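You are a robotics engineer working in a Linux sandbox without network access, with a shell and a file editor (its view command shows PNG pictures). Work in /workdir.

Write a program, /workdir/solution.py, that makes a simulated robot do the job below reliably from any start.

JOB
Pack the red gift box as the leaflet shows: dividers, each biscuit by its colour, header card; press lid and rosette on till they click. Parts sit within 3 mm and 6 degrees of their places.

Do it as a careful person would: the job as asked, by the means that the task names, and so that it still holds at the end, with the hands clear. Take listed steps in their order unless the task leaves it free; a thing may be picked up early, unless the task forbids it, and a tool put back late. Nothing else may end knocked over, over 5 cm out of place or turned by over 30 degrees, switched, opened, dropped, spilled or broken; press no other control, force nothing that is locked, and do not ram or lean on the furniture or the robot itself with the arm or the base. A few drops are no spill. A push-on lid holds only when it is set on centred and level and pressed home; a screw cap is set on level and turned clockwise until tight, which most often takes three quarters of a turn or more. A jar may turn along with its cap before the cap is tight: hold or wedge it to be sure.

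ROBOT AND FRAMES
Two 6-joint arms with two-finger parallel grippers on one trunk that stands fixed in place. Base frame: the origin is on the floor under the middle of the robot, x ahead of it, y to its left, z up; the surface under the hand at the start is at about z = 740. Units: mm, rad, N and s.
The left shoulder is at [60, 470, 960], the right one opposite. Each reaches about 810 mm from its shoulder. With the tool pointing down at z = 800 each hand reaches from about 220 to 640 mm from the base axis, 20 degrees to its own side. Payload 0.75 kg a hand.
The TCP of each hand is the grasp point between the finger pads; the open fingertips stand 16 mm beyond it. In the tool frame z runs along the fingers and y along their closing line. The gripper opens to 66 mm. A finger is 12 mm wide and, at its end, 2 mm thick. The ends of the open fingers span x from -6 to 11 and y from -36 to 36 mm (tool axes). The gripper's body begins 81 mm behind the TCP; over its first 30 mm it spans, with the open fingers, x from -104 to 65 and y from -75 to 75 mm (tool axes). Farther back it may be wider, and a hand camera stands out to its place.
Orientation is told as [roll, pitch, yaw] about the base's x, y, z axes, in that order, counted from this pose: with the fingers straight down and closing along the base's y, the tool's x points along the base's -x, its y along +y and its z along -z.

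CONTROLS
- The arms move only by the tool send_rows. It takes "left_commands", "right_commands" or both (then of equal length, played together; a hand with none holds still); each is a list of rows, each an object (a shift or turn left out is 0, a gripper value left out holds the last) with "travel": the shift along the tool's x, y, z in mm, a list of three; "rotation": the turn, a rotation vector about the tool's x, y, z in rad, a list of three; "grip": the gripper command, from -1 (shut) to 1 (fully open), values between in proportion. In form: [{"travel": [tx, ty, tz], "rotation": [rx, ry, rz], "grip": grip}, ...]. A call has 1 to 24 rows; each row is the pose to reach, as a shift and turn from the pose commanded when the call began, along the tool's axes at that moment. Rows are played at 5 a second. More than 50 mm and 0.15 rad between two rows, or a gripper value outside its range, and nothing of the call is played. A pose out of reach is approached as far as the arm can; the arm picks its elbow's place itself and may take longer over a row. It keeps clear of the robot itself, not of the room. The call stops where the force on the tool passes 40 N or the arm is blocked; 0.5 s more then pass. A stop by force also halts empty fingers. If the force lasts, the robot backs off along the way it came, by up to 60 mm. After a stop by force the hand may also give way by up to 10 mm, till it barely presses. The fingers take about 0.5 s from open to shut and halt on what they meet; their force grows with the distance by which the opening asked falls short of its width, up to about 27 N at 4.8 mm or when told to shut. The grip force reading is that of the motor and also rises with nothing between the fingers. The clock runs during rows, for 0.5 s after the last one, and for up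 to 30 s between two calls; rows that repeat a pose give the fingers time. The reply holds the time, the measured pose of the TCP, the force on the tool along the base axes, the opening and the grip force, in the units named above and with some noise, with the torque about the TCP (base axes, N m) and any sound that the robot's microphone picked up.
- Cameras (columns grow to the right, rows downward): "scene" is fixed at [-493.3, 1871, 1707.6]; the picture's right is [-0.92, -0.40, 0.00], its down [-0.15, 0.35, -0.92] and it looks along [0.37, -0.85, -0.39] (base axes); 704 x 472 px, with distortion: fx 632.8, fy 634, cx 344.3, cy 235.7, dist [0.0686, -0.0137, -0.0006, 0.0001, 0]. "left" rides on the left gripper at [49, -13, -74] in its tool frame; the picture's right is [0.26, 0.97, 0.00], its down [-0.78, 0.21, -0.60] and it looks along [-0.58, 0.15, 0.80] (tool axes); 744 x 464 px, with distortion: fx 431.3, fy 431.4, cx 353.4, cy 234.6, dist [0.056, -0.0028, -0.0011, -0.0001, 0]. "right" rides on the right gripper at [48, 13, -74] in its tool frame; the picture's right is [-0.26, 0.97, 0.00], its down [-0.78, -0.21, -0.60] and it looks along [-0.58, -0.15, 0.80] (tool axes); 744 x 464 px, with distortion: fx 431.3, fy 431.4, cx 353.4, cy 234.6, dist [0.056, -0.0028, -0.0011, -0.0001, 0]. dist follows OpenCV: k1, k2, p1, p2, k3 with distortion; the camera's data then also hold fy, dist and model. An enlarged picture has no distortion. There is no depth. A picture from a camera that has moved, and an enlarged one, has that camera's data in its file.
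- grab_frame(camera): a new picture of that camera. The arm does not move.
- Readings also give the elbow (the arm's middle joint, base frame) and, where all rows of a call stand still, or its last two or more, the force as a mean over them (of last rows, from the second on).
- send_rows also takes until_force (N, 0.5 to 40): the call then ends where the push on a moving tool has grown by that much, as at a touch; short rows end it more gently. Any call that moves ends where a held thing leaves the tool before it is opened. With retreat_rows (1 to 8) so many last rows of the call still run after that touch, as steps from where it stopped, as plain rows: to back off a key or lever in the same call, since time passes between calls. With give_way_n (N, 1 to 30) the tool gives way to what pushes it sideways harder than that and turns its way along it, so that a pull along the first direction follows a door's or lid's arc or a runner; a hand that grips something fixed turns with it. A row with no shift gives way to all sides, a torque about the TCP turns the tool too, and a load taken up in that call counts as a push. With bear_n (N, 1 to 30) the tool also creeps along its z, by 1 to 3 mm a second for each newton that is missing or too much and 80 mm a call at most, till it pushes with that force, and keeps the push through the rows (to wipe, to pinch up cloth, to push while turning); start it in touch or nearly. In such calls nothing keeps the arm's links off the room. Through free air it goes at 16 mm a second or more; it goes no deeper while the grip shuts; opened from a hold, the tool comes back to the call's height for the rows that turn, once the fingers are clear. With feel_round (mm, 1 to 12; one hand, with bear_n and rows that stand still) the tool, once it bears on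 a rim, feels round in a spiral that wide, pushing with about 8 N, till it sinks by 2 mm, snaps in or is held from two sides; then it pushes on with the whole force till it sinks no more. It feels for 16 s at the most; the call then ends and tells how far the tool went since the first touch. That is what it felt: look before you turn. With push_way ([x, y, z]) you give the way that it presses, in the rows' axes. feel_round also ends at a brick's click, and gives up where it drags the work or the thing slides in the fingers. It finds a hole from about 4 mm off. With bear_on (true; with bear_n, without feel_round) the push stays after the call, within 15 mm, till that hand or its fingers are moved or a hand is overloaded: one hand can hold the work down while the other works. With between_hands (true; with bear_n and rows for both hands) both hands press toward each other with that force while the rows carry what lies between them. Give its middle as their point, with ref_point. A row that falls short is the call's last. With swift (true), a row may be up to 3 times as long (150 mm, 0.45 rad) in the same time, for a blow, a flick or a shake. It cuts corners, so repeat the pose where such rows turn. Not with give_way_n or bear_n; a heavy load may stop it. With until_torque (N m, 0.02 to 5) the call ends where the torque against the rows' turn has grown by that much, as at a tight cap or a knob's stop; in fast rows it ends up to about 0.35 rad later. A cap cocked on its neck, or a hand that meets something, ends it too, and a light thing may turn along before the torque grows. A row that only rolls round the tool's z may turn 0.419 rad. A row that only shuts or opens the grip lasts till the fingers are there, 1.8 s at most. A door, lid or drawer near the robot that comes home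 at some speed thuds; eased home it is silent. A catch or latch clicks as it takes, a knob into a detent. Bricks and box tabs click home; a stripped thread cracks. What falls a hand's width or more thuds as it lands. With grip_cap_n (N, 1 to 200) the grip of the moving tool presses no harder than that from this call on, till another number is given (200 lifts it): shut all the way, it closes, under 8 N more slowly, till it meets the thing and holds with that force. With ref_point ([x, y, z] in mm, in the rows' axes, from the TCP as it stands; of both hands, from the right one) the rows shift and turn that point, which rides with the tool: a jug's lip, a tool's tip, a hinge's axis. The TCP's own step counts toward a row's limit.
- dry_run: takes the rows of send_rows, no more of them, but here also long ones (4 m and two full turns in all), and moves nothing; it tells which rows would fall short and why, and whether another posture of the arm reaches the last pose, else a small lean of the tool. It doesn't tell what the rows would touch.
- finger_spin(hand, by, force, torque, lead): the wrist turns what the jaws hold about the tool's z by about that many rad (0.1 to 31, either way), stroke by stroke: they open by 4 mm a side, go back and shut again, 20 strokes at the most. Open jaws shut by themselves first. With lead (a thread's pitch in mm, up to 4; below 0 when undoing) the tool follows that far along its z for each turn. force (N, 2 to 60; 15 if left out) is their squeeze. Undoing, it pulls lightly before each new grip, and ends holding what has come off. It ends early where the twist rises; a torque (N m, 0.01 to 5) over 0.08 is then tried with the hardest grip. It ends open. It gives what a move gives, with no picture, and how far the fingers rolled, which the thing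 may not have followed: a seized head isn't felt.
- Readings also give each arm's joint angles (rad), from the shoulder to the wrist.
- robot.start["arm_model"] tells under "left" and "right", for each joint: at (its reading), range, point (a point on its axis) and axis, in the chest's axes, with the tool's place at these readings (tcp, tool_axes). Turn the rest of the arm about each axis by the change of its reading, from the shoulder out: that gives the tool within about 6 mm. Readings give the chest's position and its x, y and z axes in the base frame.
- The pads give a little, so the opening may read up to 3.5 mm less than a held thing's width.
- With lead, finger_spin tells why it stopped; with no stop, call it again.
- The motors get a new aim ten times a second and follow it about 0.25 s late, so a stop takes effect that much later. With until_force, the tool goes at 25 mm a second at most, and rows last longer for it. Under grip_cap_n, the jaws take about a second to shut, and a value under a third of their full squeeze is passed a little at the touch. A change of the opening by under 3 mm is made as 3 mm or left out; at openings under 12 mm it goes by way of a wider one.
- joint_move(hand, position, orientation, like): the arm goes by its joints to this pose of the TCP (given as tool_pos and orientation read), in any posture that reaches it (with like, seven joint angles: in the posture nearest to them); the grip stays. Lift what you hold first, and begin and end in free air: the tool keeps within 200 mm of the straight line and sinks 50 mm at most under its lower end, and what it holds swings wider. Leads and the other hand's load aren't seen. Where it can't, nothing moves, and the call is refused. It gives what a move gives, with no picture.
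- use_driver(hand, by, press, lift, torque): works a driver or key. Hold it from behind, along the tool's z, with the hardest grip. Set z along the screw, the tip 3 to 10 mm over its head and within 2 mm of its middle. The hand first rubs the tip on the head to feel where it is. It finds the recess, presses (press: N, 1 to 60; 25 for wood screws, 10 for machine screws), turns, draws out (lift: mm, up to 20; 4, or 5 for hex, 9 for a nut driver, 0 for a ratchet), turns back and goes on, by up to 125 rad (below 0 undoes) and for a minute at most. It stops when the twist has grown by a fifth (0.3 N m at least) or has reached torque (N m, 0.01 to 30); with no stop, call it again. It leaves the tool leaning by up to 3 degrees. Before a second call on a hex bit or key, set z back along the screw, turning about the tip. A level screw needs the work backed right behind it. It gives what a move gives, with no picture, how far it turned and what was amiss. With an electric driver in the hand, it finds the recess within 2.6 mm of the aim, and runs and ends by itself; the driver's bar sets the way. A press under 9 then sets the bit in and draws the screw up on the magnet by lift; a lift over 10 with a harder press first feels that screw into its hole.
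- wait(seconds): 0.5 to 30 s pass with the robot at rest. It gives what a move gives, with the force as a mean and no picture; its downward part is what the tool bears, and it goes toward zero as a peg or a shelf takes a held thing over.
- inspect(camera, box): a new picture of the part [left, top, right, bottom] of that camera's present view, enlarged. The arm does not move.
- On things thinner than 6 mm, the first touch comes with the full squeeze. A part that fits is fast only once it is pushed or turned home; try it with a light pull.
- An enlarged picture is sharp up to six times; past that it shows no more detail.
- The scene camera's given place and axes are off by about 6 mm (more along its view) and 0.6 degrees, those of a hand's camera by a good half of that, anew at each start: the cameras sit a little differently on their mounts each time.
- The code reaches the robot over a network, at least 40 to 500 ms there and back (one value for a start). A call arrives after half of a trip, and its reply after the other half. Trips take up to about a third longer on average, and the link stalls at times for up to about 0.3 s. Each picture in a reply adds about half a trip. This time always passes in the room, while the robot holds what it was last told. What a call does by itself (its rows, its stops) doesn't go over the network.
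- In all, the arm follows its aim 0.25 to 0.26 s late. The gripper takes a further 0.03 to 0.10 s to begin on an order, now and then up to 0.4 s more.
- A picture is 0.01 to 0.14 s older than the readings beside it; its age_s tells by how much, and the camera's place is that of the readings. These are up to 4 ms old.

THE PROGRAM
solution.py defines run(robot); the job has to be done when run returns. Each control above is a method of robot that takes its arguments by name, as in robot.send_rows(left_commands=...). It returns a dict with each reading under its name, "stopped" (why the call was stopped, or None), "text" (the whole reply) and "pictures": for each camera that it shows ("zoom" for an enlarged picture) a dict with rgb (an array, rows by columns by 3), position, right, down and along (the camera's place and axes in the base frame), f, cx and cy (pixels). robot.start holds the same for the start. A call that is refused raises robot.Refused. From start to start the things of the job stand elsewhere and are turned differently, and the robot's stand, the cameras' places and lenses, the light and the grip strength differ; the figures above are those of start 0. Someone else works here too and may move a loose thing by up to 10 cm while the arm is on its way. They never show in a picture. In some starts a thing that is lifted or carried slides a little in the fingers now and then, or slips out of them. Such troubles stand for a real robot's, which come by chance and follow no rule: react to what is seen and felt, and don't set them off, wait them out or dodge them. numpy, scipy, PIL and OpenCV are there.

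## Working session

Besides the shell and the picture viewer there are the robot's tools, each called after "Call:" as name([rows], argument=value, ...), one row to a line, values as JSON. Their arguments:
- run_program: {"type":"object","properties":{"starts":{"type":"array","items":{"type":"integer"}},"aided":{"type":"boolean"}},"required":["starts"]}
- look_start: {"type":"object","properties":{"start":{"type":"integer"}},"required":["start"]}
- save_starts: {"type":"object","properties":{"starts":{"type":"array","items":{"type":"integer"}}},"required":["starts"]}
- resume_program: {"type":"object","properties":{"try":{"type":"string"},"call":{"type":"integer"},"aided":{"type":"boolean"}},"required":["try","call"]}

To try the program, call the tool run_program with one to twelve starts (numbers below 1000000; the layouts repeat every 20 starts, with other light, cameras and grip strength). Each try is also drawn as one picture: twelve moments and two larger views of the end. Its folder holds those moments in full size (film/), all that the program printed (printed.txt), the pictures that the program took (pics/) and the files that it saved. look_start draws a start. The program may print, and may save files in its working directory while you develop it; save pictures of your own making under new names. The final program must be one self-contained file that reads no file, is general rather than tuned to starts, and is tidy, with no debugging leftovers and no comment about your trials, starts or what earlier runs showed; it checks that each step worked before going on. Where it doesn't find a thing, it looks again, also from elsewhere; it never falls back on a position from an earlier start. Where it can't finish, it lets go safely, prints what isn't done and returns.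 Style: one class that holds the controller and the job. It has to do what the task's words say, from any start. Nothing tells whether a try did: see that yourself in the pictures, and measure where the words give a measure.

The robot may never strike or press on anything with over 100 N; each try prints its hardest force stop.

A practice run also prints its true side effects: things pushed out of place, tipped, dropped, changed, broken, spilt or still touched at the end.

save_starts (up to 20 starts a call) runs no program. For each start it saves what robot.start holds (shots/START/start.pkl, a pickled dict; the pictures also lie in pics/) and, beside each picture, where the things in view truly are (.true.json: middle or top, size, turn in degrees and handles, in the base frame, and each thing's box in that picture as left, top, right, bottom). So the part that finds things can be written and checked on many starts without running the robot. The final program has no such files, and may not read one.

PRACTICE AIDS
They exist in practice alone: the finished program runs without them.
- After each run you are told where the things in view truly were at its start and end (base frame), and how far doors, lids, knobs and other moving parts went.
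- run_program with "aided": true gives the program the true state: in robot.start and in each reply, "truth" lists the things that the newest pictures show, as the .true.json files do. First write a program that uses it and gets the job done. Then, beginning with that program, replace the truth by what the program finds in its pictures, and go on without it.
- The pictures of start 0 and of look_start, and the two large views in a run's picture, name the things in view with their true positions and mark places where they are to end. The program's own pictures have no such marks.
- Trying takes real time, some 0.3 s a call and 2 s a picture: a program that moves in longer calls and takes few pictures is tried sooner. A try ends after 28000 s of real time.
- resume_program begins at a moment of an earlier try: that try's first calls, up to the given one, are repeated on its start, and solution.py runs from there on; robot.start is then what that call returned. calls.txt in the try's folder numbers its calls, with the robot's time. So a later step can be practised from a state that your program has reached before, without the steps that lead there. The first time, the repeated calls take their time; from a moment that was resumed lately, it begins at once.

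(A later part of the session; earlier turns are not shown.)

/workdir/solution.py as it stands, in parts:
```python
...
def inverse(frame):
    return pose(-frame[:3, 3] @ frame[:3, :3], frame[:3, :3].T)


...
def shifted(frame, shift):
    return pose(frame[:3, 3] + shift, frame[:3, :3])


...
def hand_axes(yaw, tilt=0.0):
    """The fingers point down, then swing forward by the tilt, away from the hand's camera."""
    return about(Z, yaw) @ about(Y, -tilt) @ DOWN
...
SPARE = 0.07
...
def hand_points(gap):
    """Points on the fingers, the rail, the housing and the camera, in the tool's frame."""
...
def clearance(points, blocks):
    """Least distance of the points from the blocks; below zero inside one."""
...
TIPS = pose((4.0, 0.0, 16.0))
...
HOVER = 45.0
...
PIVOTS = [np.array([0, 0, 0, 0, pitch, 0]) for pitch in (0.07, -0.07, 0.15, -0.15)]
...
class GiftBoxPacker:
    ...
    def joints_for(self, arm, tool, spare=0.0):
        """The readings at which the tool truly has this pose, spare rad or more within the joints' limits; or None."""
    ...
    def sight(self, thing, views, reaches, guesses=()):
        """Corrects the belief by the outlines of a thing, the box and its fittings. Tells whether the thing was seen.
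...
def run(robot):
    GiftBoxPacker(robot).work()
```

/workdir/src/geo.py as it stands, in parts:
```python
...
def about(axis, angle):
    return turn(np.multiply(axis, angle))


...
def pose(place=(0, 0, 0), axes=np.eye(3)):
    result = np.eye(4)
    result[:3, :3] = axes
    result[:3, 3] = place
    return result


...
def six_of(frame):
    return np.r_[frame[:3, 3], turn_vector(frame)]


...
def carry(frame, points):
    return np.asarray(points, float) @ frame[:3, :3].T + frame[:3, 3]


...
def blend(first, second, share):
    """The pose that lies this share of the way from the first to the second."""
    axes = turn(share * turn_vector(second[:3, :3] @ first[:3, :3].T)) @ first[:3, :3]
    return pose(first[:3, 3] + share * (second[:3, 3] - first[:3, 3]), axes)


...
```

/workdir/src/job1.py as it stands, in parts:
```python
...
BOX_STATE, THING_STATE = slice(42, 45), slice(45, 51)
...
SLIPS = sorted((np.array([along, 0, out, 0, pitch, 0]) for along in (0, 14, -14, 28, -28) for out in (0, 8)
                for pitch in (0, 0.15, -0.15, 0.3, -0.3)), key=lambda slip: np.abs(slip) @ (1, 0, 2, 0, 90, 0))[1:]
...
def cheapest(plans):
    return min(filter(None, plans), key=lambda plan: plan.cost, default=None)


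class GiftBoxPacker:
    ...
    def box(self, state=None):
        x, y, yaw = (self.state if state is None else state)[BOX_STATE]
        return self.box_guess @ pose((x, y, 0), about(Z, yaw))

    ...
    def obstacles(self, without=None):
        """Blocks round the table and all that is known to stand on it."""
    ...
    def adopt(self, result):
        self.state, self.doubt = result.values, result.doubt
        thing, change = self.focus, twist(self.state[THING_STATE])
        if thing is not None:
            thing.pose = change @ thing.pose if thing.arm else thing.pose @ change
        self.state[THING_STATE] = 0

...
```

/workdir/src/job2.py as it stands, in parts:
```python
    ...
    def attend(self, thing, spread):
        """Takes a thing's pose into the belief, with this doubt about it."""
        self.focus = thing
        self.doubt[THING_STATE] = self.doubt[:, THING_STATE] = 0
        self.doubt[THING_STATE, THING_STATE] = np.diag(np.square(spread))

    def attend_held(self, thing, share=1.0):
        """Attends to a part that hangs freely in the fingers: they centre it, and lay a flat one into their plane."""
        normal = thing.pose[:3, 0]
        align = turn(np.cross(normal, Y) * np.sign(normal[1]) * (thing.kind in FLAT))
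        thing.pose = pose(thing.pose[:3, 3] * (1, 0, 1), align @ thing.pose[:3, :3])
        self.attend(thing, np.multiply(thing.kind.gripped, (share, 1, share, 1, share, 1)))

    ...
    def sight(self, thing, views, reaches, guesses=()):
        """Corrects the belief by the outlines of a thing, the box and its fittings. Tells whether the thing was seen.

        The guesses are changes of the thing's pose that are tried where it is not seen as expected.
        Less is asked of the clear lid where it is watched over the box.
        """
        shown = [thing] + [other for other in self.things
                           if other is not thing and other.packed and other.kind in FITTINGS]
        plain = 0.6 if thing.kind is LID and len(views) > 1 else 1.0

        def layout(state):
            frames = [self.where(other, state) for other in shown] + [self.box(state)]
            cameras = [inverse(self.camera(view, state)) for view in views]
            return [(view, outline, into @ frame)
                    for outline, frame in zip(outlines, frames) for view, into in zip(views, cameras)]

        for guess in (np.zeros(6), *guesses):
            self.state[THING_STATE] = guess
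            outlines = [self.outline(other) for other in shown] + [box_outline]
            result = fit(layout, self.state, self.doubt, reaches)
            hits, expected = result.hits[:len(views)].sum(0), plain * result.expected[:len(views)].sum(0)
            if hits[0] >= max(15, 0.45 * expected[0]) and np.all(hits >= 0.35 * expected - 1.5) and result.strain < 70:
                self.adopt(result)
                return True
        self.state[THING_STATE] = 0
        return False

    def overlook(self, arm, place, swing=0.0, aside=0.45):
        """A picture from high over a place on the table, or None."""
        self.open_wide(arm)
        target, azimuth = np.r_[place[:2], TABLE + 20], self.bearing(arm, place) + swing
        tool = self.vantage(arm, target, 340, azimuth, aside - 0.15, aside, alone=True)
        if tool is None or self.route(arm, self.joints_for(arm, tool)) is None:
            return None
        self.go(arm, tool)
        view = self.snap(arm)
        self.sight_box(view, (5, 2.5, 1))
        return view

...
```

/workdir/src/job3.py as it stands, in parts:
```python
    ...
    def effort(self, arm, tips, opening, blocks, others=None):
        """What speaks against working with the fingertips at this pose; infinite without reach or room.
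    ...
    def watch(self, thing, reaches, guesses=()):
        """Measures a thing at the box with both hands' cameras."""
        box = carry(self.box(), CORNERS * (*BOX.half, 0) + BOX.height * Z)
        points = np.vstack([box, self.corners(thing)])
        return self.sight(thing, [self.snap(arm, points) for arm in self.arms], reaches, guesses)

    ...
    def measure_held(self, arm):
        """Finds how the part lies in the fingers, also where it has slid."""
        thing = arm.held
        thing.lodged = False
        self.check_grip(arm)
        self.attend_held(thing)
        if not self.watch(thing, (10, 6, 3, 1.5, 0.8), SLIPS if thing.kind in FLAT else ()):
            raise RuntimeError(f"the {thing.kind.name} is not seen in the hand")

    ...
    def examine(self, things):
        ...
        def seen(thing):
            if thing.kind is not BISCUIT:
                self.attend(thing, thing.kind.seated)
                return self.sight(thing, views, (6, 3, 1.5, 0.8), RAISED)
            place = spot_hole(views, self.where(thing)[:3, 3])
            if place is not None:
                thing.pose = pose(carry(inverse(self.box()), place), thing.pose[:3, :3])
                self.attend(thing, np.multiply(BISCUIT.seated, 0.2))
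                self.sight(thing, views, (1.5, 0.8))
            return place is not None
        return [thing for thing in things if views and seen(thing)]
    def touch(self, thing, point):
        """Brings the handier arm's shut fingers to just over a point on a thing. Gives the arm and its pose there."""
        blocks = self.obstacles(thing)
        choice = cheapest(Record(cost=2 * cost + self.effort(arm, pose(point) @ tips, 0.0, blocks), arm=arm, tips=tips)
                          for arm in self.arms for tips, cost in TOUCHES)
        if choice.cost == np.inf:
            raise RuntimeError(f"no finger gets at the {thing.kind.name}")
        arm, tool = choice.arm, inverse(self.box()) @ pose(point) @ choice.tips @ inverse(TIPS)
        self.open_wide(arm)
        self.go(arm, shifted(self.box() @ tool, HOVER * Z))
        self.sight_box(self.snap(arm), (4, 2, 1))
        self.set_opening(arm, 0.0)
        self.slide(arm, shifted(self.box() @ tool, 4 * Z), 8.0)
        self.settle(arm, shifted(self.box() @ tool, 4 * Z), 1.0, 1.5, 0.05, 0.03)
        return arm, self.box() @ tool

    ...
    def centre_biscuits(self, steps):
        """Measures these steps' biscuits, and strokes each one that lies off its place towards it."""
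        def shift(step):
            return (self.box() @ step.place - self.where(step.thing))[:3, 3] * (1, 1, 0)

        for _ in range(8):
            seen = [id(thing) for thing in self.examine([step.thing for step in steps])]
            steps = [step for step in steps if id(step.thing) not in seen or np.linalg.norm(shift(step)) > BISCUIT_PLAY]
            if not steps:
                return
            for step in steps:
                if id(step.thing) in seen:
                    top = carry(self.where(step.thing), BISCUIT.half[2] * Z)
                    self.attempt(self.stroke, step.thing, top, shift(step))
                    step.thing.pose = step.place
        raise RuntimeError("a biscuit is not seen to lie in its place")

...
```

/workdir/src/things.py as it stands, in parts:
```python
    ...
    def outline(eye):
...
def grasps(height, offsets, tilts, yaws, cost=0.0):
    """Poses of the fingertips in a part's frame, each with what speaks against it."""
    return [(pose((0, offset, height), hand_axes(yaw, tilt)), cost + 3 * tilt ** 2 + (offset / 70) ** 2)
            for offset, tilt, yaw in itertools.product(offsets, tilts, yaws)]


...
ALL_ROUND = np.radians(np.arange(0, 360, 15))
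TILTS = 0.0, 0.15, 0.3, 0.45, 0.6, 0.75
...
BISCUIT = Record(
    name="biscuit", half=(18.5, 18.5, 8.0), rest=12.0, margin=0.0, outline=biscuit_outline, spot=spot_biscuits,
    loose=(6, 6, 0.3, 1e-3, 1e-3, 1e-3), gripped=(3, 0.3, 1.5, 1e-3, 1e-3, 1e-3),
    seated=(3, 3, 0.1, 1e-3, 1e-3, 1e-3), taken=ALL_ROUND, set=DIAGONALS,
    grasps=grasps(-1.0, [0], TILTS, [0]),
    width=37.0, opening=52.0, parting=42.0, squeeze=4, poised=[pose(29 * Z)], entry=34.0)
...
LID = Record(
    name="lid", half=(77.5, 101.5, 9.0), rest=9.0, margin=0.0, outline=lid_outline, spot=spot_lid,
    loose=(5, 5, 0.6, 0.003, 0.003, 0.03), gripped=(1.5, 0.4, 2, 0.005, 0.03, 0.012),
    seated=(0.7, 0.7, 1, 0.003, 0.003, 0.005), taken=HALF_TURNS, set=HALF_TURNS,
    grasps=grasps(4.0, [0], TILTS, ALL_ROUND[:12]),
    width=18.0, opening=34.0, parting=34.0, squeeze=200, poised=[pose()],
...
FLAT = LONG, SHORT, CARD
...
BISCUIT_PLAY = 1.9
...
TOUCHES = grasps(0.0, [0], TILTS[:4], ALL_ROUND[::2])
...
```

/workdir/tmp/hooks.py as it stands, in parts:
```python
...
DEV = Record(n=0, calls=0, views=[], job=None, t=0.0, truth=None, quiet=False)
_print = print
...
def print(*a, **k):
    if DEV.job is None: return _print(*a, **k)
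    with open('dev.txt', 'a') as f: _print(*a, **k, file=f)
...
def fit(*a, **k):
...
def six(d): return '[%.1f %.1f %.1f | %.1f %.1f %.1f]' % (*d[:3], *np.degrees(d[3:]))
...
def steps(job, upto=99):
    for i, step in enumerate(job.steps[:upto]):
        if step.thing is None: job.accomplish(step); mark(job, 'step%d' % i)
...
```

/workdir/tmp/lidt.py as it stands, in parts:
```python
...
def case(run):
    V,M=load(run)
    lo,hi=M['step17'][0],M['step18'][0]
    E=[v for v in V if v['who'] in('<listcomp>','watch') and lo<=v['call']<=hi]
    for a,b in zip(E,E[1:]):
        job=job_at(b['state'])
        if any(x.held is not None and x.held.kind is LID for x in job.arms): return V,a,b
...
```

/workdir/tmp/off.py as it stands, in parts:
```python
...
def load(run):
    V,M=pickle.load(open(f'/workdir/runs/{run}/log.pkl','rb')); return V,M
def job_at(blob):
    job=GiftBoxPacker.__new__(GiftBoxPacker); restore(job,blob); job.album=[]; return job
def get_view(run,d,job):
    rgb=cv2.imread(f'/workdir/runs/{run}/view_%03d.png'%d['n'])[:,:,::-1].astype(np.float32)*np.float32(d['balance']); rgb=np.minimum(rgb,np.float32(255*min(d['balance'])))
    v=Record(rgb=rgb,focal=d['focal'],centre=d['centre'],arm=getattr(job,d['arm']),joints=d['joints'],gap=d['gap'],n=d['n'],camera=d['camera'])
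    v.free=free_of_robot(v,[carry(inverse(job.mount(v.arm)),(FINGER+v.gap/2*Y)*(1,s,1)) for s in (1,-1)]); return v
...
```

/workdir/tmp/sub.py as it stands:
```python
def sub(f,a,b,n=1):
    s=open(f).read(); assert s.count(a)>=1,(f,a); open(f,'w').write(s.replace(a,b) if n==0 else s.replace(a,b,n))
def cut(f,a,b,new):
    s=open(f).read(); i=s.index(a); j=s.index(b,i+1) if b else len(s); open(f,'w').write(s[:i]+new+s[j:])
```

View /workdir/tmp/a.jpg

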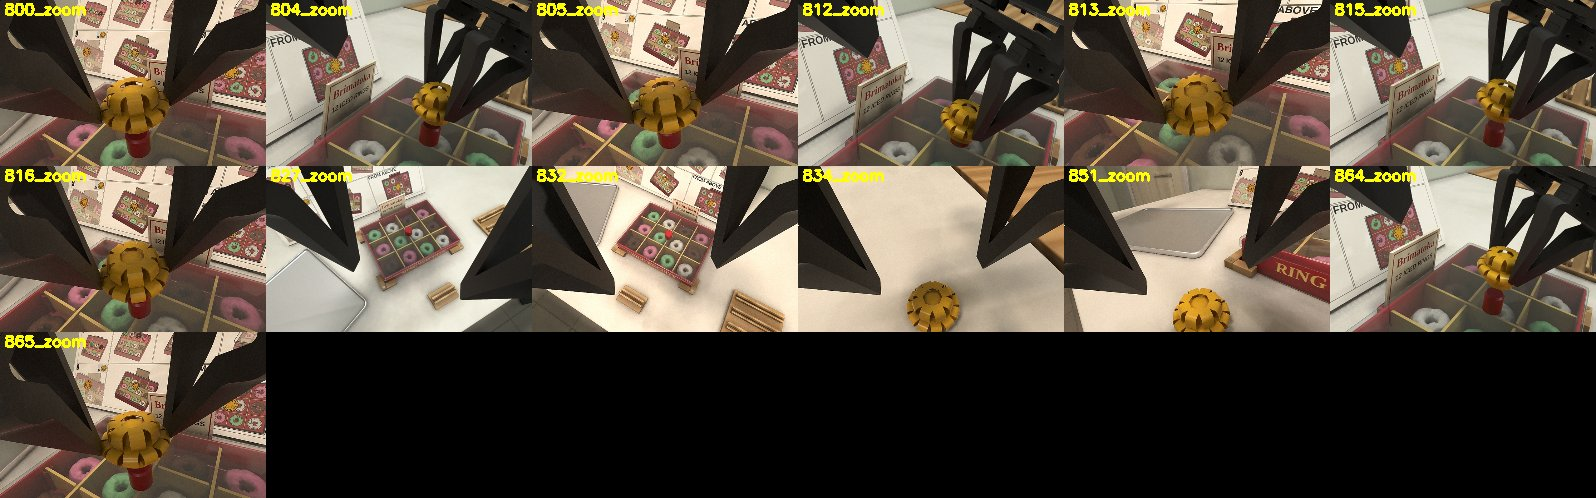

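```bash
cd /workdir && python - <<'EOF'
exec(open('tmp/sub.py').read())
import subprocess
print(subprocess.run('grep -n "BISCUIT_PLAY\|^PIVOTS\|def sight(" src/*.py',shell=True,capture_output=True,text=True).stdout)
EOF
cat tmp/sub.py; grep -h "Trouble" runs/0[3-6]*/dev.txt runs/055*/printed.txt runs/062*/printed.txt | sort | uniq -c | sort -rn | head -40; sed -n 715,733p solution.py; sed -n 897,923p solution.py
```

```text
src/job1.py:22:PIVOTS = [np.array([0, 0, 0, 0, pitch, 0]) for pitch in (0.07, -0.07, 0.15, -0.15)]
src/job2.py:40:    def sight(self, thing, views, reaches, guesses=()):
src/job3.py:414:            steps = [step for step in steps if id(step.thing) not in seen or np.linalg.norm(shift(step)) > BISCUIT_PLAY]
src/things.py:351:BISCUIT_PLAY = 1.9

def sub(f,a,b,n=1):
    s=open(f).read(); assert s.count(a)>=1,(f,a); open(f,'w').write(s.replace(a,b) if n==0 else s.replace(a,b,n))
def cut(f,a,b,new):
    s=open(f).read(); i=s.index(a); j=s.index(b,i+1) if b else len(s); open(f,'w').write(s[:i]+new+s[j:])
     16 Trouble: the right arm cannot reach its goal
     11 Trouble: the short divider is not where it was
     10 Trouble: the right arm cannot reach along its way
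     10 Trouble: the card is not where it was
     10 Trouble: the biscuit is not between the fingers
      9 Trouble: the short divider is not seen in the hand
      8 Trouble: the lid is not seen in the hand
      7 Trouble: the lid is not where it was
      6 Trouble: the lid does not go on
      5 Trouble: the card is not seen in the hand
      4 Trouble: the left arm cannot reach its goal
      4 Trouble: no finger gets at the biscuit
      2 Trouble: the short divider does not go in
      2 Trouble: the short divider could not be set down
      2 Trouble: the rosette is not seen in the hand
      2 Trouble: the rosette is not between the fingers
      2 Trouble: the rosette does not click home
      2 Trouble: the long divider does not go in
      2 Trouble: the lid is not between the fingers
      2 Trouble: no rosette could be brought to its place
      2 Trouble: no long divider could be brought to its place
      2 Trouble: 31 is not a number from 1 to 30
      1 Trouble: the rosette is not where it was
      1 Trouble: the right camera does not show its fingers
      1 Trouble: the right arm met something on its way
      1 Trouble: the long divider is not where it was
      1 Trouble: the left arm met something on its way
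      1 Trouble: the left arm cannot reach along its way
      1 Trouble: the card does not go in
      1 Trouble: the card could not be set down
      1 Trouble: the biscuit is not where it was
      1 Trouble: no card could be brought to its place
      1 Trouble: no biscuit could be brought to its place
      1 Trouble: a biscuit is not seen to lie in its place
    seated=(1, 1, 3, 0.02, 0.02, 0.01), taken=ALL_ROUND, set=ALL_ROUND,
    grasps=grasps(-4.0, [0], TILTS, [0]),
    width=43.0, opening=60.0, parting=56.0, squeeze=20, poised=[pose(), pose(axes=about(Y, 0.15))],
    entry=15.0, stages=((8, 12, X, Y), (-1, 6, 0.8 * X, 0.8 * Y)), astray=(3.0, 3.0, 8.0, 0.1, 0.1, np.pi))
DIVIDERS = LONG, SHORT
FITTINGS = LONG, SHORT, LID
FLAT = LONG, SHORT, CARD
KINDS = LONG, SHORT, LID, ROSETTE, CARD, BISCUIT
BISCUIT_GAP = 35.0
BISCUIT_PLAY = 1.9
CARD_LEANS = 0.0, 0.12, 0.24, 0.36
CARD_COCK = 0.15
CARD_HOOKED = 11.0
TOUCHES = grasps(0.0, [0], TILTS[:4], ALL_ROUND[::2])
MEETINGS = [pose((x, y, 110), about(Z, yaw)) for yaw in (0.75, 0.4, 0.0, -0.4) for x in (-135, -95) for y in (-30, 30)]

# The leaflet's rows of biscuits from near to far, each from left to right.
ROWS = ("brown", "pink", "green", "white"), ("pink", "green", "white", "brown"), ("green", "white", "brown", "pink")

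        hit |= np.maximum(near.max(1), 0) < np.minimum(far.min(1), 1 + reach / np.linalg.norm(way, axis=1))
    return hit


# ---------------------------------------------------------------- the controller and the job

ARM_DOUBT = np.r_[0.015, 0.008, 0.01, 0.04, 0.04, 0.04, 8, 8, 4, 2.5, 2.5, 5, [0.005] * 3]
FLEX = np.r_[[0.7] * 3, [0.0025] * 3]
READING = np.r_[[0.25] * 3, [0.0007] * 3]
BOX_STATE, THING_STATE = slice(42, 45), slice(45, 51)
TIPS = pose((4.0, 0.0, 16.0))
FINGER_CORNER = 4.0 * X
FULL_OPENING = 66.0
HOVER = 45.0
HARDEST_PUSH = 31.0
LIFTS = (30, 0), (30, 20), (60, 0), (60, 30), (100, 0), (100, 50), (60, 100), (150, 80), (120, 200), (200, 200)
SURVEY = (-145, 60, 0), (-165, 230, 0), (-100, 320, 0.6), (-165, 400, 0), (-85, 520, 0), (95, 470, 0), (75, 240, 0)
ROUND_THE_BOX = ((0, 0.5, 320), (0.9, 0.4, 270), (-0.9, 0.4, 270), (-0.4, 0.9, 260), (0.4, 0.3, 220),
                 (0.4, 0.8, 300), (-0.5, 0.5, 320), (0, 0.6, 260))
SLIPS = sorted((np.array([along, 0, out, 0, pitch, 0]) for along in (0, 14, -14, 28, -28) for out in (0, 8)
                for pitch in (0, 0.15, -0.15, 0.3, -0.3)), key=lambda slip: np.abs(slip) @ (1, 0, 2, 0, 90, 0))[1:]
ALONG_STAND = [np.array([0, along, 0, 0, 0, 0]) for along in (14, -14, 28, -28)]
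RAISED = [np.array([0, 0, rise, 0, 0, 0]) for rise in (6, 12, 18, 24)]
PIVOTS = [np.array([0, 0, 0, 0, pitch, 0]) for pitch in (0.07, -0.07, 0.15, -0.15)]
CORNERS = np.array(list(itertools.product((1, -1), repeat=3)))
EASY, RELAY = 3.2, 1.0
<stdin>:3: SyntaxWarning: invalid escape sequence '\|'
```

```bash
cd /workdir && grep -l "no finger gets\|not seen to lie" runs/*/dev.txt runs/*/printed.txt; grep -l "lid is not seen in the hand\|lid does not go on" runs/0[4-6]*/dev.txt; grep -n "^TILTS\|^ALL_ROUND\|^DIAGONALS" solution.py; sed -n '/^def grasps/,/^TILTS/p' solution.py; cat tmp/full.py
```

```text
runs/035_start20/dev.txt
runs/049_start58/dev.txt
runs/042_start38/dev.txt
662:DIAGONALS = np.radians([45, 135, -45, -135])
663:ALL_ROUND = np.radians(np.arange(0, 360, 15))
664:TILTS = 0.0, 0.15, 0.3, 0.45, 0.6, 0.75
def grasps(height, offsets, tilts, yaws, cost=0.0):
    """Poses of the fingertips in a part's frame, each with what speaks against it."""
    return [(pose((0, offset, height), hand_axes(yaw, tilt)), cost + 3 * tilt ** 2 + (offset / 70) ** 2)
            for offset, tilt, yaw in itertools.product(offsets, tilts, yaws)]


HALF_TURNS = 0.0, np.pi
DIAGONALS = np.radians([45, 135, -45, -135])
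ALL_ROUND = np.radians(np.arange(0, 360, 15))
TILTS = 0.0, 0.15, 0.3, 0.45, 0.6, 0.75
def run(robot): dev_run(robot, lambda job: job.work())
```

```bash
cd /workdir && grep "^box\|EXAM\|Trouble\|STROKE" runs/049_start58/dev.txt | cut -c1-130 | tail -32; cat > tmp/reachb.py <<'EOF'
import sys,glob
exec(open('tmp/off.py').read())
DEV.quiet=True
for run in sys.argv[1:]:
    V,M=load(run); job=job_at(M['step16'][1]); s=''
    for st in job.steps:
        if st.kind is BISCUIT:
            blocks=job.obstacles(st.thing); worst=[]
            for off in ((0,0),(2,0),(-2,0),(0,2),(0,-2)):
                point=carry(job.box()@st.place,(0,0,8))+np.r_[off,0]
                worst.append([min(2*c+job.effort(a,pose(point)@t,0.0,blocks) for a in job.arms for t,c in T) for T in (TOUCHES,grasps(0.0,[0],TILTS,ALL_ROUND))])
            s+=' %.1f/%.1f'%tuple(np.max(worst,0))
    _print(run,job.box()[:2,3].round(),s,flush=True)
EOF
python tmp/reachb.py 049_start58 061_start86 061_start98 061_start92 061_start87
```

```text
box [539.1  -10.22] leaflet [147.79  23.19] 0
Trouble: the short divider is not where it was
box [538.56 -10.74] leaflet [148.29  23.98] 0
Trouble: the short divider is not where it was
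box [538.59 -10.67] leaflet [148.25  23.89] 0
box [540.42  -8.31] leaflet [146.37  22.04] 0
   EXAM brown True [0.8 -0.5 0.0 | -0.0 -0.0 -45.0] TRUE [0.3 0.6 0.0] 0.6
   EXAM pink True [0.5 -3.7 0.0 | 0.0 -0.0 -45.0] TRUE [0.8 -2.4 0.0] 2.6
   EXAM pink True [1.1 -3.7 0.0 | -0.0 0.0 -45.0] TRUE [0.4 -2.0 0.0] 2.0
   EXAM green True [0.6 -0.2 0.0 | -0.0 0.0 -45.0] TRUE [0.8 1.0 0.0] 1.3
   EXAM green True [-0.5 -1.7 0.0 | -0.0 0.0 -45.0] TRUE [-0.7 0.4 0.0] 0.8
   EXAM white True [-1.1 -1.4 -0.0 | -0.0 0.0 -45.0] TRUE [-1.2 -0.6 0.0] 1.3
   STROKE pink [-0.42  3.74 -0.  ] 15
   STROKE pink [-1.09  3.66 -0.  ] 12
   EXAM pink True [1.1 -1.3 -0.0 | 0.0 -0.0 -0.0] TRUE [0.8 -1.7 0.0] 1.8
   EXAM pink True [-0.8 1.1 0.0 | 0.0 0.0 0.0] TRUE [-0.7 0.8 0.0] 1.1
   EXAM green True [-0.4 -0.5 -0.0 | -0.0 -0.0 -45.0] TRUE [0.2 -0.6 0.0] 0.7
   EXAM white True [-0.8 -0.2 -0.0 | 0.0 -0.0 -45.0] TRUE [-0.3 -0.6 0.0] 0.7
   EXAM white True [-0.1 -0.3 0.0 | -0.0 -0.0 -45.0] TRUE [0.2 -0.2 0.0] 0.3
   EXAM brown True [-0.5 0.4 0.0 | -0.0 0.0 -45.0] TRUE [-0.3 0.8 0.0] 0.9
   EXAM brown True [-2.0 -0.4 -0.0 | 0.0 0.0 -45.0] TRUE [-1.8 0.2 0.0] 1.8
   EXAM pink True [0.4 0.2 0.0 | -0.0 0.0 45.0] TRUE [-48.3 0.8 0.0] 48.4
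Trouble: no finger gets at the biscuit
   EXAM brown True [-2.0 -0.3 -0.0 | -0.0 0.0 -0.0] TRUE [-1.8 0.2 0.0] 1.8
Trouble: no finger gets at the biscuit
   EXAM brown True [-2.1 -0.5 -0.0 | 0.0 0.0 -0.0] TRUE [-1.8 0.2 0.0] 1.8
Trouble: no finger gets at the biscuit
   EXAM brown True [-2.1 -0.3 -0.0 | 0.0 0.0 -0.0] TRUE [-1.8 0.2 0.0] 1.8
Trouble: no finger gets at the biscuit
   EXAM brown True [-1.7 -0.2 -0.0 | -0.0 0.0 -0.0] TRUE [-1.8 0.2 0.0] 1.8
049_start58 [541.  -7.]  1.4/1.4 2.1/2.0 2.1/2.0 1.3/1.3 2.1/2.1 3.0/3.0 3.0/3.0 2.1/1.9 inf/3.5 inf/inf inf/inf 7.1/3.4
061_start86 [537. -59.]  2.2/2.2 2.0/1.9 1.2/1.2 0.9/0.9 inf/3.6 2.9/2.8 1.8/1.8 1.2/1.2 inf/inf inf/inf 3.1/3.1 2.0/1.9
061_start98 [537. -11.]  1.4/1.4 2.2/2.0 2.0/1.9 1.3/1.2 2.2/2.1 3.1/3.1 2.9/2.9 1.9/1.8 inf/3.6 inf/inf inf/inf 3.6/3.2
061_start92 [ 490. -158.]  0.9/0.9 0.7/0.7 0.6/0.6 0.6/0.6 1.1/1.1 0.8/0.8 0.7/0.7 0.6/0.6 1.7/1.7 1.1/1.1 0.9/0.9 0.8/0.8
061_start87 [491.  -2.]  1.0/1.0 1.3/1.3 1.3/1.3 1.0/1.0 1.3/1.3 1.8/1.8 1.8/1.8 1.3/1.3 2.1/1.9 2.9/2.9 3.0/3.0 2.1/2.0
```

```bash
cd /workdir && cat > tmp/reachc.py <<'EOF'
import sys,glob
exec(open('tmp/off.py').read())
DEV.quiet=True
for run in sys.argv[1:]:
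    V,M=load(run); job=job_at(M['step16'][1])
    for st in job.steps[13:16]:
        blocks=job.obstacles(st.thing); body=hand_points(0.0)
        for tilt in (0.45,0.6,0.68,0.75,0.85):
            s=''
            for a in job.arms:
                best=[]
                for yaw in ALL_ROUND:
                    tool=pose(carry(job.box()@st.place,(0,0,8)),hand_axes(yaw,tilt))@inverse(TIPS)
                    ok=[job.joints_for(a,shifted(tool,r*Z),SPARE/2) is not None for r in (0,20,HOVER)]
                    if ok[0]: best.append('%d:%.1f%s'%(np.degrees((yaw+np.pi)%(2*np.pi)-np.pi).round(),clearance(carry(tool,body),blocks),'' if ok[2] else '*' if ok[1] else '**'))
                s+=' | '+' '.join(best)
            _print(run[4:],st.place[:2,3],tilt,s)
EOF
python tmp/reachc.py 061_start86 061_start98; sed -n '/^def hand_points/,/^def arm_points/p' solution.py;  sed -n '/    def walls/,/    def body/p' solution.py; grep -h "LEFT \(pink\|green\|white\|brown\)" runs/061_start86/dev.txt runs/061_start98/dev.txt | cut -c1-100
```

```text
start86 [48. 72.] 0.45  |  | 
start86 [48. 72.] 0.6  | -60:-1.5 -45:-0.7 -30:-0.1 | 
start86 [48. 72.] 0.68  | -60:-0.6 -45:-1.4 -30:-0.6 -15:-1.0 | 45:0.1
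start86 [48. 72.] 0.75  | -75:-1.4 -60:-0.7 -45:-1.1 -30:-1.1 -15:-0.4 | 30:-0.9 45:0.1 60:-0.9
start86 [48. 72.] 0.85  | -75:-0.9 -60:-1.4 -30:-1.4 -15:-1.5 | 30:-0.6 45:-0.5 60:-0.8
start86 [48. 24.] 0.45  |  | 
start86 [48. 24.] 0.6  |  | 15:1.0 30:0.5 45:1.2 60:0.5
start86 [48. 24.] 0.68  |  | 15:-0.9 30:-0.3 45:0.1 60:-0.3 75:-1.0
start86 [48. 24.] 0.75  |  | 0:-0.3 15:-0.4 30:-0.9 45:0.1 60:-0.9 75:-0.3
start86 [48. 24.] 0.85  | -60:-0.6 -45:-0.5 -30:-0.8 | 0:-0.9 15:-0.9 30:-0.6 60:-0.8 75:-1.0
start86 [ 48. -24.] 0.45  |  | 0:4.6 15:4.3 30:3.7 45:3.9 60:3.7 75:4.4
start86 [ 48. -24.] 0.6  |  | 0:1.0 15:1.0 30:0.5 45:1.2 60:0.5 75:1.0 -15:1.0
start86 [ 48. -24.] 0.68  |  | 0:0.1 15:-0.9 30:-0.3 45:0.1 60:-0.3 75:-1.0 90:0.1 -15:-1.0
start86 [ 48. -24.] 0.75  |  | 0:-0.3 15:-0.4 30:-0.9 45:0.1 60:-0.9 75:-0.3 90:-0.3 -15:-0.3
start86 [ 48. -24.] 0.85  |  | 0:-0.9 15:-0.9 60:-0.8 75:-1.0 90:-0.9 -15:-1.0
start98 [48. 72.] 0.45  | -60:0.6 -45:1.0 -30:2.6 -15:4.4 | 
start98 [48. 72.] 0.6  | 0:1.0 -75:-0.7 -60:-1.5 -45:-0.6 -30:-0.0 -15:1.0 | 
start98 [48. 72.] 0.68  | 0:0.1 -75:-1.3 -60:-0.6 -45:-1.4 -30:-0.6 -15:-1.0 | 
start98 [48. 72.] 0.75  | 0:-0.4 -75:-1.4 -60:-0.7 -45:-1.1 -30:-1.1 -15:-0.4 | 
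start98 [48. 72.] 0.85  | 0:-0.9 -75:-0.9 -60:-1.4 -15:-1.5 | 
start98 [48. 24.] 0.45  |  | 
start98 [48. 24.] 0.6  | -60:0.5 -45:1.2 -30:0.5 | 
start98 [48. 24.] 0.68  | -60:-0.3 -45:0.1 -30:-0.3 -15:-1.0 | 45:0.1
start98 [48. 24.] 0.75  | -75:-0.4 -60:-0.9 -45:0.1 -30:-0.9 -15:-0.3 | 30:-0.9 45:0.1 60:-0.9
start98 [48. 24.] 0.85  | -75:-0.9 -60:-0.6 -30:-0.8 -15:-1.0 | 30:-0.6 45:-0.5 60:-0.8
start98 [ 48. -24.] 0.45  |  | 
start98 [ 48. -24.] 0.6  |  | 15:1.0 30:0.5 45:1.2 60:0.5
start98 [ 48. -24.] 0.68  |  | 15:-0.9 30:-0.3 45:0.1 60:-0.3 75:-1.0
start98 [ 48. -24.] 0.75  |  | 0:-0.4 15:-0.4 30:-0.9 45:0.1 60:-0.9 75:-0.3
start98 [ 48. -24.] 0.85  | -60:-0.6 -45:-0.5 -30:-0.8 | 0:-0.9 15:-0.9 30:-0.6 60:-0.8 75:-1.0
def hand_points(gap):
    """Points on the fingers, the rail, the housing and the camera, in the tool's frame."""
    half = gap / 2
    side = np.vstack([wire((-1, half + 2, 16), (-7, half + 9, 0), (-29, half + 27, -48), spacing=3.0),
                      wire((9, half + 2, 16), (12, half + 9, 0), (17, half + 18, -20), (28, half + 27, -45),
                           spacing=3.0),
                      wire((-1, half, 16), (-29, half + 3, -48)), wire((9, half, 16), (28, half + 3, -45)),
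                      wire((-25, 0, -68), (-25, 77, -68), (25, 77, -68), (25, 0, -68)),
                      wire((-25, 0, -104), (-25, 77, -104), (25, 77, -104), (25, 0, -104), spacing=25.0),
                      wire((-85, 23, -85), (-108, 23, -97), (-106, 23, -135), spacing=25.0),
                      [(52, 8, -62), (52, 23, -62), (66, 8, -76), (66, 23, -76), (28, 28, -200), (-28, 28, -200)]])
    return np.vstack([side, side * (1, -1, 1)])


def arm_points(arm, joints):
    def walls(self):
        """Blocks round the box's walls and its pocket for the card."""
        box, (half_x, half_y), wall, height = self.box(), BOX.half, BOX.wall / 2, BOX.height
        return [*(block(box, (wall, half_y, height), (side * (half_x - wall), 0, 0)) for side in (1, -1)),
                *(block(box, (half_x, wall, height), (0, side * (half_y - wall), 0)) for side in (1, -1)),
                block(box, (9, 41, BOX.pocket_top), (half_x + 9, 0, 0))]

    def obstacles(self, without=None):
        """Blocks round the table and all that is known to stand on it."""
        blocks = [block(pose(), (2000, 2000, 100), (0, 0, TABLE - 100))]
        blocks += [block(arm.base, (75, 75, 100), (0, 0, -50)) for arm in self.arms]
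        blocks.append(block(self.left.base, (215, 620, 30), (-80, -470, -155)))
        if self.box_guess is not None:
            blocks += self.walls()
            if self.leaflet is None:
                behind = self.box() @ pose((105, 0, 0), about(Y, LEAFLET.lean))
                blocks.append(block(behind, (60, 340, 200), (60, 0, 150)))
            else:
                blocks.append(block(self.leaflet, (60, LEAFLET.half_width + 8, 200), (57, 0, 150)))
        for thing in self.things:
            if thing is not without:
                frame, half = self.where(thing), np.add(thing.kind.half, 0 if thing.packed else thing.kind.margin)
                blocks += [block(frame, (*half[:2], 4), (0, 0, -4)), block(frame, (9, 9, KNOB))] if thing.kind is LID \
                    else [block(frame, half)]
        return blocks

    def body(self, arm):
   LEFT brown True [-0.3 0.0 -0.0 | -0.0 -0.0 0.0] TRUE [-0.7 -0.1 0.0] 0.7
   LEFT pink True [-0.4 -1.5 -0.0 | -0.0 0.0 0.0] TRUE [-0.5 48.0 0.0] 48.1
   LEFT green True [0.3 -0.2 -0.0 | -0.0 -0.0 -0.0] TRUE [0.2 -0.0 0.0] 0.2
   LEFT white True [-0.5 -0.8 0.1 | -0.0 -0.0 0.0] TRUE [0.6 -1.0 0.0] 1.2
   LEFT pink True [1.9 -1.8 0.0 | 0.0 -0.0 -0.0] TRUE [1.5 -1.6 0.0] 2.2
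   LEFT green True [0.6 0.4 -0.1 | -0.0 0.0 -0.0] TRUE [0.8 0.4 0.0] 0.9
   LEFT white True [-0.3 -0.5 -0.0 | 0.0 0.0 -0.0] TRUE [0.2 -0.6 0.0] 0.6
   LEFT brown True [-0.2 0.9 -0.1 | 0.0 0.0 -0.0] TRUE [0.8 0.4 0.0] 0.9
   LEFT green True [0.6 0.3 0.0 | 0.0 0.0 -0.0] TRUE [0.5 0.7 0.0] 0.9
   LEFT white True [0.5 -0.0 -0.0 | -0.0 0.0 -0.0] TRUE [0.8 -1.2 0.0] 1.5
   LEFT brown True [-0.7 -0.2 0.1 | -0.0 -0.0 0.0] TRUE [0.3 0.9 0.0] 1.0
   LEFT pink True [-0.6 -0.5 -0.0 | -0.0 -0.0 0.0] TRUE [-0.5 -0.3 0.0] 0.6
   LEFT brown True [-0.8 -0.2 -0.1 | -0.0 0.0 0.0] TRUE [-0.9 -0.2 0.0] 0.9
   LEFT pink True [0.3 -0.5 0.0 | -0.0 -0.0 -0.0] TRUE [0.6 -1.2 0.0] 1.3
   LEFT green True [-1.5 -0.2 -0.0 | -0.0 -0.0 -0.0] TRUE [-1.0 -0.2 0.0] 1.0
   LEFT white True [0.5 -4.4 -0.0 | 0.0 -0.0 -0.0] TRUE [1.3 -0.1 0.0] 1.3
   LEFT pink True [-0.8 -0.4 0.0 | 0.0 -0.0 -0.0] TRUE [-1.0 -0.8 0.0] 1.2
   LEFT green True [0.7 -0.0 -0.0 | 0.0 0.0 -0.0] TRUE [0.6 0.2 0.0] 0.6
   LEFT white True [-1.4 -0.6 -0.1 | -0.0 0.0 0.0] TRUE [-2.0 0.2 0.0] 2.0
   LEFT brown True [-1.0 0.2 -0.0 | 0.0 0.0 0.0] TRUE [-0.4 0.2 0.0] 0.5
   LEFT green True [1.0 0.7 -0.0 | 0.0 0.0 -0.0] TRUE [1.0 1.7 0.0] 2.0
   LEFT white True [-0.5 -3.4 -0.1 | 0.0 0.0 0.0] TRUE [-0.5 -0.3 0.0] 0.5
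   LEFT brown True [-1.3 2.2 0.0 | -0.0 -0.0 0.0] TRUE [-0.9 -0.3 0.0] 1.0
   LEFT pink True [1.1 0.6 0.0 | 0.0 -0.0 0.0] TRUE [-48.6 0.2 0.0] 48.6
```

```bash
cd /workdir && python - <<'EOF'
exec(open('tmp/sub.py').read())
sub('src/things.py','BISCUIT_PLAY = 1.9','BISCUIT_PLAYS = np.linspace(1.55, 2.25, 8)')
sub('src/things.py','TOUCHES = grasps(0.0, [0], TILTS[:4], ALL_ROUND[::2])','TOUCHES = grasps(0.0, [0], TILTS[:5], ALL_ROUND)')
sub('src/job1.py','CORNERS = np','TWISTS = [about(Z, sign * 0.05 * count) for count in range(1, 7) for sign in (1, -1)]\nCORNERS = np')
sub('src/job2.py','''        Less is asked of the clear lid where it is watched over the box.
''','''        Less is asked of the clear lid where it is watched over the box; while that hangs free, the best guess wins.
''')
cut('src/job2.py','        for guess in (np.zeros(6), *guesses):','    def overlook','''        best, most = None, 0
        for guess in (np.zeros(6), *guesses):
            self.state[THING_STATE] = guess
            outlines = [self.outline(other) for other in shown] + [box_outline]
            result = fit(layout, self.state, self.doubt, reaches)
            hits, expected = result.hits[:len(views)].sum(0), plain * result.expected[:len(views)].sum(0)
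            if hits[0] >= max(15, 0.45 * expected[0], 1.1 * most) and np.all(hits >= 0.35 * expected - 1.5) \\
                    and result.strain < 70:
                best, most = result, hits[0]
                if thing.kind is not LID or thing.lodged:
                    break
        self.state[THING_STATE] = 0
        if best:
            self.adopt(best)
        return best is not None

''')
sub('src/job3.py','''        if not self.watch(thing, (10, 6, 3, 1.5, 0.8), SLIPS if thing.kind in FLAT else ()):
''','''        guesses = SLIPS if thing.kind in FLAT else ()
        if thing.kind is LID:
            guesses = [six_of(thing.pose @ pose(axes=axes) @ inverse(thing.pose)) for axes in TWISTS] + PIVOTS
        if not self.watch(thing, (10, 6, 3, 1.5, 0.8), guesses):
''')
sub('src/job3.py','''                thing.pose = pose(carry(inverse(self.box()), place), thing.pose[:3, :3])
                self.attend(thing, np.multiply(BISCUIT.seated, 0.2))
                self.sight(thing, views, (1.5, 0.8))
''','''                thing.pose = by_hole = pose(carry(inverse(self.box()), place), thing.pose[:3, :3])
                self.attend(thing, np.multiply(BISCUIT.seated, 0.2))
                self.sight(thing, views, (1.5, 0.8))
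                thing.pose = blend(thing.pose, by_hole, 0.3)
''')
sub('src/job3.py','''        for _ in range(8):
            seen = [id''','''        for play in BISCUIT_PLAYS:
            seen = [id''')
sub('src/job3.py','> BISCUIT_PLAY]','> play]')
sub('src/job3.py','''        blocks = self.obstacles(thing)
        choice = cheapest(Record(cost=2 * cost + self.effort(arm, pose(point) @ tips, 0.0, blocks), arm=arm, tips=tips)
''','''        blocks, over = self.obstacles(thing), pose(point + 3 * Z)
        choice = cheapest(Record(cost=2 * cost + self.effort(arm, over @ tips, 0.0, blocks), arm=arm, tips=tips)
''')
EOF
cat > tmp/reachd.py <<'EOF'
import sys,glob,time
exec(open('tmp/off.py').read())
DEV.quiet=True
OLD=grasps(0.0,[0],TILTS[:4],ALL_ROUND[::2])
def best(job,thing,point,T,up):
    blocks=job.obstacles(thing); c=cheapest(Record(cost=2*c+job.effort(a,pose(point+up*Z)@t,0.0,blocks),a=a,t=t) for a in job.arms for t,c in T)
    return '--' if c.cost==np.inf else '%s%.2f'%(c.a.name[0],np.arccos(-c.t[2,2]))
for d in sorted(glob.glob('runs/061*')):
    run=d[5:]; V,M=load(run); job=job_at(M['step16'][1]); s=''; t=time.time()
    for st in job.steps[13:17]:
        p=carry(job.box()@st.place,(0,0,8))-2*X; s+=' %s>%s'%(best(job,st.thing,p,OLD,0),best(job,st.thing,p,TOUCHES,3))
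    job=job_at(M['step19'][1]); st=job.steps[19]; p=carry(job.box()@st.place,15*Z)
    _print(run,job.box()[:2,3].round(),s,'| rosette %s>%s'%(best(job,st.thing,p,OLD,0),best(job,st.thing,p,TOUCHES,3)),'%.1f'%(time.time()-t),flush=True)
EOF
python tmp/reachd.py
cat > tmp/lidt2.py <<'EOF'
import sys
exec(open('tmp/lidt.py').read().split("if __name__")[0])
for pat in sys.argv[1:]:
  for d in sorted(glob.glob('runs/%s*/log.pkl'%pat)):
    run=d.split('/')[1]
    try: V,a,b=case(run)
    except Exception as e: continue
    s=run[4:]+' '
    for yaw,pitch in ((0,0),(0.13,0),(-0.22,0),(0,0.13)):
        job=job_at(b['state']); views=[get_view(run,x,job) for x in (a,b)]; thing=job.focus; P=thing.pose.copy()
        thing.pose=pose(axes=about(Y,pitch))@P@pose(axes=about(Z,yaw)); job.attend_held(thing)
        g=[six_of(thing.pose @ pose(axes=axes) @ inverse(thing.pose)) for axes in TWISTS] + PIVOTS
        ok=job.sight(thing,views,(10,6,3,1.5,0.8),g); s+=' | %d %s'%(ok,six(six_of(inverse(P)@thing.pose)))
    _print(s,flush=True)
EOF
(python tmp/lidt2.py 061 > tmp/l1.txt &); timeout 450 python tmp/lidt2.py 054; cat tmp/l1.txt
```

```text
061_start73 [446.  43.]  l0.15>l0.15 l0.15>l0.15 l0.30>l0.30 r0.30>r0.30 | rosette l0.15>l0.15 1.3
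061_start81 [ 446. -109.]  r0.30>r0.30 r0.15>r0.15 r0.00>r0.15 r0.00>r0.00 | rosette r0.00>r0.00 2.0
061_start86 [538. -58.]  -->l0.60 -->r0.60 r0.45>r0.45 r0.30>r0.30 | rosette r0.30>r0.30 1.1
061_start87 [494.  -0.]  l0.30>l0.30 l0.45>l0.45 r0.45>r0.45 r0.30>r0.30 | rosette l0.30>l0.30 1.2
061_start88 [487.  -8.]  l0.30>l0.30 l0.45>l0.45 r0.30>r0.30 r0.30>r0.30 | rosette r0.30>r0.30 1.2
061_start90 [ 442. -157.]  r0.15>r0.15 r0.00>r0.00 r0.00>r0.00 r0.00>r0.00 | rosette r0.00>r0.00 1.7
061_start92 [ 493. -158.]  r0.30>r0.30 r0.15>r0.15 r0.15>r0.15 r0.00>r0.00 | rosette r0.15>r0.15 1.3
061_start94 [492. -61.]  l0.45>l0.45 r0.45>r0.45 r0.30>r0.30 r0.15>r0.15 | rosette r0.15>r0.15 0.9
061_start95 [495.  -7.]  l0.30>l0.30 l0.45>l0.45 r0.30>r0.45 r0.30>r0.30 | rosette r0.30>r0.30 0.9
061_start97 [ 442. -153.]  r0.15>r0.15 r0.00>r0.00 r0.00>r0.00 r0.00>r0.00 | rosette r0.00>r0.00 1.5
061_start98 [537. -12.]  l0.45>l0.45 -->l0.60 -->r0.60 r0.45>r0.45 | rosette r0.45>r0.45 0.6
061_start99 [486.  -7.]  l0.30>l0.30 l0.45>l0.45 r0.30>r0.30 r0.30>r0.30 | rosette r0.30>r0.30 1.0
start60  | 1 [-0.7 -0.8 0.1 | 0.2 -0.4 0.1] | 1 [-0.8 -0.7 -0.8 | -0.3 0.7 -0.3] | 1 [0.2 0.6 0.1 | -1.0 0.8 -0.5] | 1 [-2.4 -0.9 0.3 | -4.1 5.3 -2.2]
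start61  | 1 [-2.1 -0.3 2.6 | 0.3 -0.4 0.5] | 1 [-1.1 -0.7 0.8 | 0.2 -1.3 2.1] | 1 [-1.1 -0.7 0.8 | 0.3 -1.2 2.1] | 1 [1.7 0.3 0.7 | -0.7 3.6 -5.9]
start62  | 1 [-0.3 0.2 1.1 | 0.5 -0.3 0.4] | 1 [-0.7 -0.1 1.8 | 0.4 -0.3 0.3] | 1 [-0.7 -0.0 1.7 | 0.4 -0.4 0.3] | 1 [-0.7 -0.2 1.8 | 0.4 -0.3 0.4]
start63  | 1 [-1.5 -0.2 1.7 | 0.4 -0.7 0.3] | 1 [1.5 0.1 0.8 | 0.3 0.5 -4.9] | 1 [1.4 0.1 0.7 | 0.2 0.3 -4.9] | 1 [-1.8 -0.3 0.6 | -0.3 0.6 -0.2]
start64  | 0 [0.0 0.0 0.0 | 0.0 0.0 0.0] | 0 [0.0 0.0 0.0 | -0.0 -0.0 7.4] | 0 [0.0 0.0 0.0 | 0.0 0.0 -12.6] | 0 [-0.3 -0.2 0.1 | -3.7 6.5 0.0]
start65  | 1 [0.9 0.5 2.7 | -0.2 1.6 -0.9] | 1 [-0.2 0.1 2.6 | -0.0 0.5 0.4] | 1 [-0.2 -0.0 2.7 | 0.0 0.5 0.5] | 1 [-1.0 0.1 3.8 | -0.2 1.0 -0.8]
start67  | 1 [0.3 0.4 -0.8 | -0.2 -0.7 0.7] | 1 [0.1 0.4 -0.7 | 0.0 0.1 0.9] | 1 [0.1 0.0 -0.1 | -0.5 -0.6 0.5] | 1 [0.3 0.4 -0.6 | -0.4 -0.6 0.7]
start68  | 1 [-2.3 -1.5 0.1 | -0.1 -1.5 0.4] | 1 [-4.0 -1.3 1.2 | -0.0 -1.3 0.0] | 1 [-2.7 -1.5 0.4 | -0.2 -1.5 0.1] | 1 [-4.2 -1.3 1.8 | 0.0 -1.2 0.1]
start69  | 1 [-2.0 -0.8 1.1 | -0.6 -0.0 -0.2] | 1 [-3.8 -2.1 2.2 | 0.3 -0.1 0.6] | 1 [-3.8 -2.0 1.0 | 0.3 -0.2 0.4] | 1 [0.3 0.3 -0.8 | -3.1 4.7 -5.2]
start70  | 1 [-3.4 -0.4 -0.3 | 0.0 0.5 0.8] | 1 [-1.5 -0.2 -0.7 | 0.3 0.2 3.1] | 1 [-2.9 -0.6 -0.9 | 0.1 -0.1 1.7] | 1 [-3.4 -0.4 -0.7 | -0.0 0.1 1.0]
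start71  | 1 [0.4 0.4 1.7 | -0.8 0.3 -0.3] | 1 [-0.5 -0.4 2.0 | -0.2 0.1 0.6] | 1 [0.4 0.4 1.7 | -0.8 0.3 -0.2] | 1 [-0.0 -0.4 0.4 | -1.1 1.0 0.2]
start72  | 1 [0.4 0.1 0.3 | 0.1 -0.6 2.0] | 1 [-0.6 0.1 1.5 | 0.7 -0.7 3.1] | 1 [0.3 0.1 0.7 | 0.3 -0.4 2.1] | 1 [0.4 0.2 0.3 | 0.1 -0.6 1.9]
start73  | 1 [0.1 -0.3 0.5 | -0.4 0.2 -0.2] | 1 [-0.2 -0.0 1.1 | -0.0 0.4 0.3] | 1 [-0.0 -0.3 0.5 | -0.4 0.2 -0.3] | 1 [0.0 -0.3 0.5 | -0.4 0.2 -0.2]
start81  | 1 [1.3 0.3 0.8 | -0.1 0.7 -0.0] | 1 [-1.0 -0.1 1.7 | 0.4 -0.3 0.8] | 1 [0.8 0.2 -0.0 | -0.5 0.2 -1.0] | 1 [1.4 0.2 0.2 | -0.3 0.5 -0.3]
start86  | 1 [0.7 -0.1 0.7 | 0.2 0.1 -0.7] | 1 [0.7 -0.1 0.6 | 0.2 0.1 -0.7] | 1 [0.8 -0.1 0.5 | 0.2 0.1 -0.7] | 1 [0.7 -0.1 0.6 | 0.3 0.1 -0.6]
start87  | 1 [-0.3 0.2 2.7 | -1.0 0.4 -0.5] | 1 [0.2 0.4 1.8 | 2.1 -0.3 3.6] | 1 [-0.3 0.4 2.8 | -1.0 0.1 -0.8] | 1 [0.2 0.0 2.2 | -1.8 0.9 -0.1]
start88  | 1 [2.3 -0.3 -1.3 | 0.1 -0.4 -0.2] | 1 [-0.3 -1.1 -0.1 | -0.1 -2.2 1.9] | 1 [2.5 -0.3 -1.2 | 0.2 0.2 -0.5] | 1 [-1.9 -1.3 -1.0 | 0.0 -2.3 -0.0]
start90  | 1 [-0.1 0.2 2.1 | 0.4 -0.5 1.0] | 1 [-1.0 0.1 2.4 | 0.3 -0.1 2.4] | 1 [0.6 -0.2 2.1 | 0.1 0.8 -0.8] | 1 [-0.1 0.2 2.3 | 0.3 -0.4 0.9]
start92  | 1 [2.7 -0.0 2.2 | 1.5 -6.4 0.6] | 1 [-0.7 0.3 4.0 | -0.0 2.9 0.2] | 1 [0.9 -0.1 2.6 | -0.0 0.2 -0.3] | 1 [0.6 -0.0 2.6 | 0.0 0.1 -0.0]
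start94  | 1 [-1.3 -0.2 1.3 | 0.3 0.3 -0.1] | 1 [-1.3 -0.2 1.4 | 0.4 0.4 -0.0] | 1 [-1.2 -0.3 1.4 | 0.1 0.2 -0.4] | 1 [-1.3 -0.1 1.4 | 0.3 0.4 -0.2]
start95  | 1 [-1.4 -1.2 -1.5 | -0.6 0.6 -0.4] | 1 [-1.6 -0.9 0.6 | 0.1 0.1 0.3] | 1 [-0.7 -0.8 -0.4 | -0.4 0.4 -0.6] | 1 [-1.3 -1.3 -1.4 | -0.7 0.6 -0.3]
start97  | 1 [0.8 -0.1 1.2 | -0.4 0.5 0.4] | 1 [0.8 -0.1 1.2 | -0.3 0.4 0.5] | 1 [0.6 -0.0 0.9 | -0.4 0.4 0.2] | 1 [0.7 -0.1 1.2 | -0.4 0.4 0.2]
start98  | 1 [0.4 -0.2 1.0 | -0.2 0.7 -1.0] | 1 [0.2 -0.4 1.5 | -0.3 0.9 -1.3] | 1 [0.2 -0.4 1.5 | -0.3 0.9 -1.3] | 1 [0.3 -0.3 1.0 | -0.2 0.8 -1.0]
```

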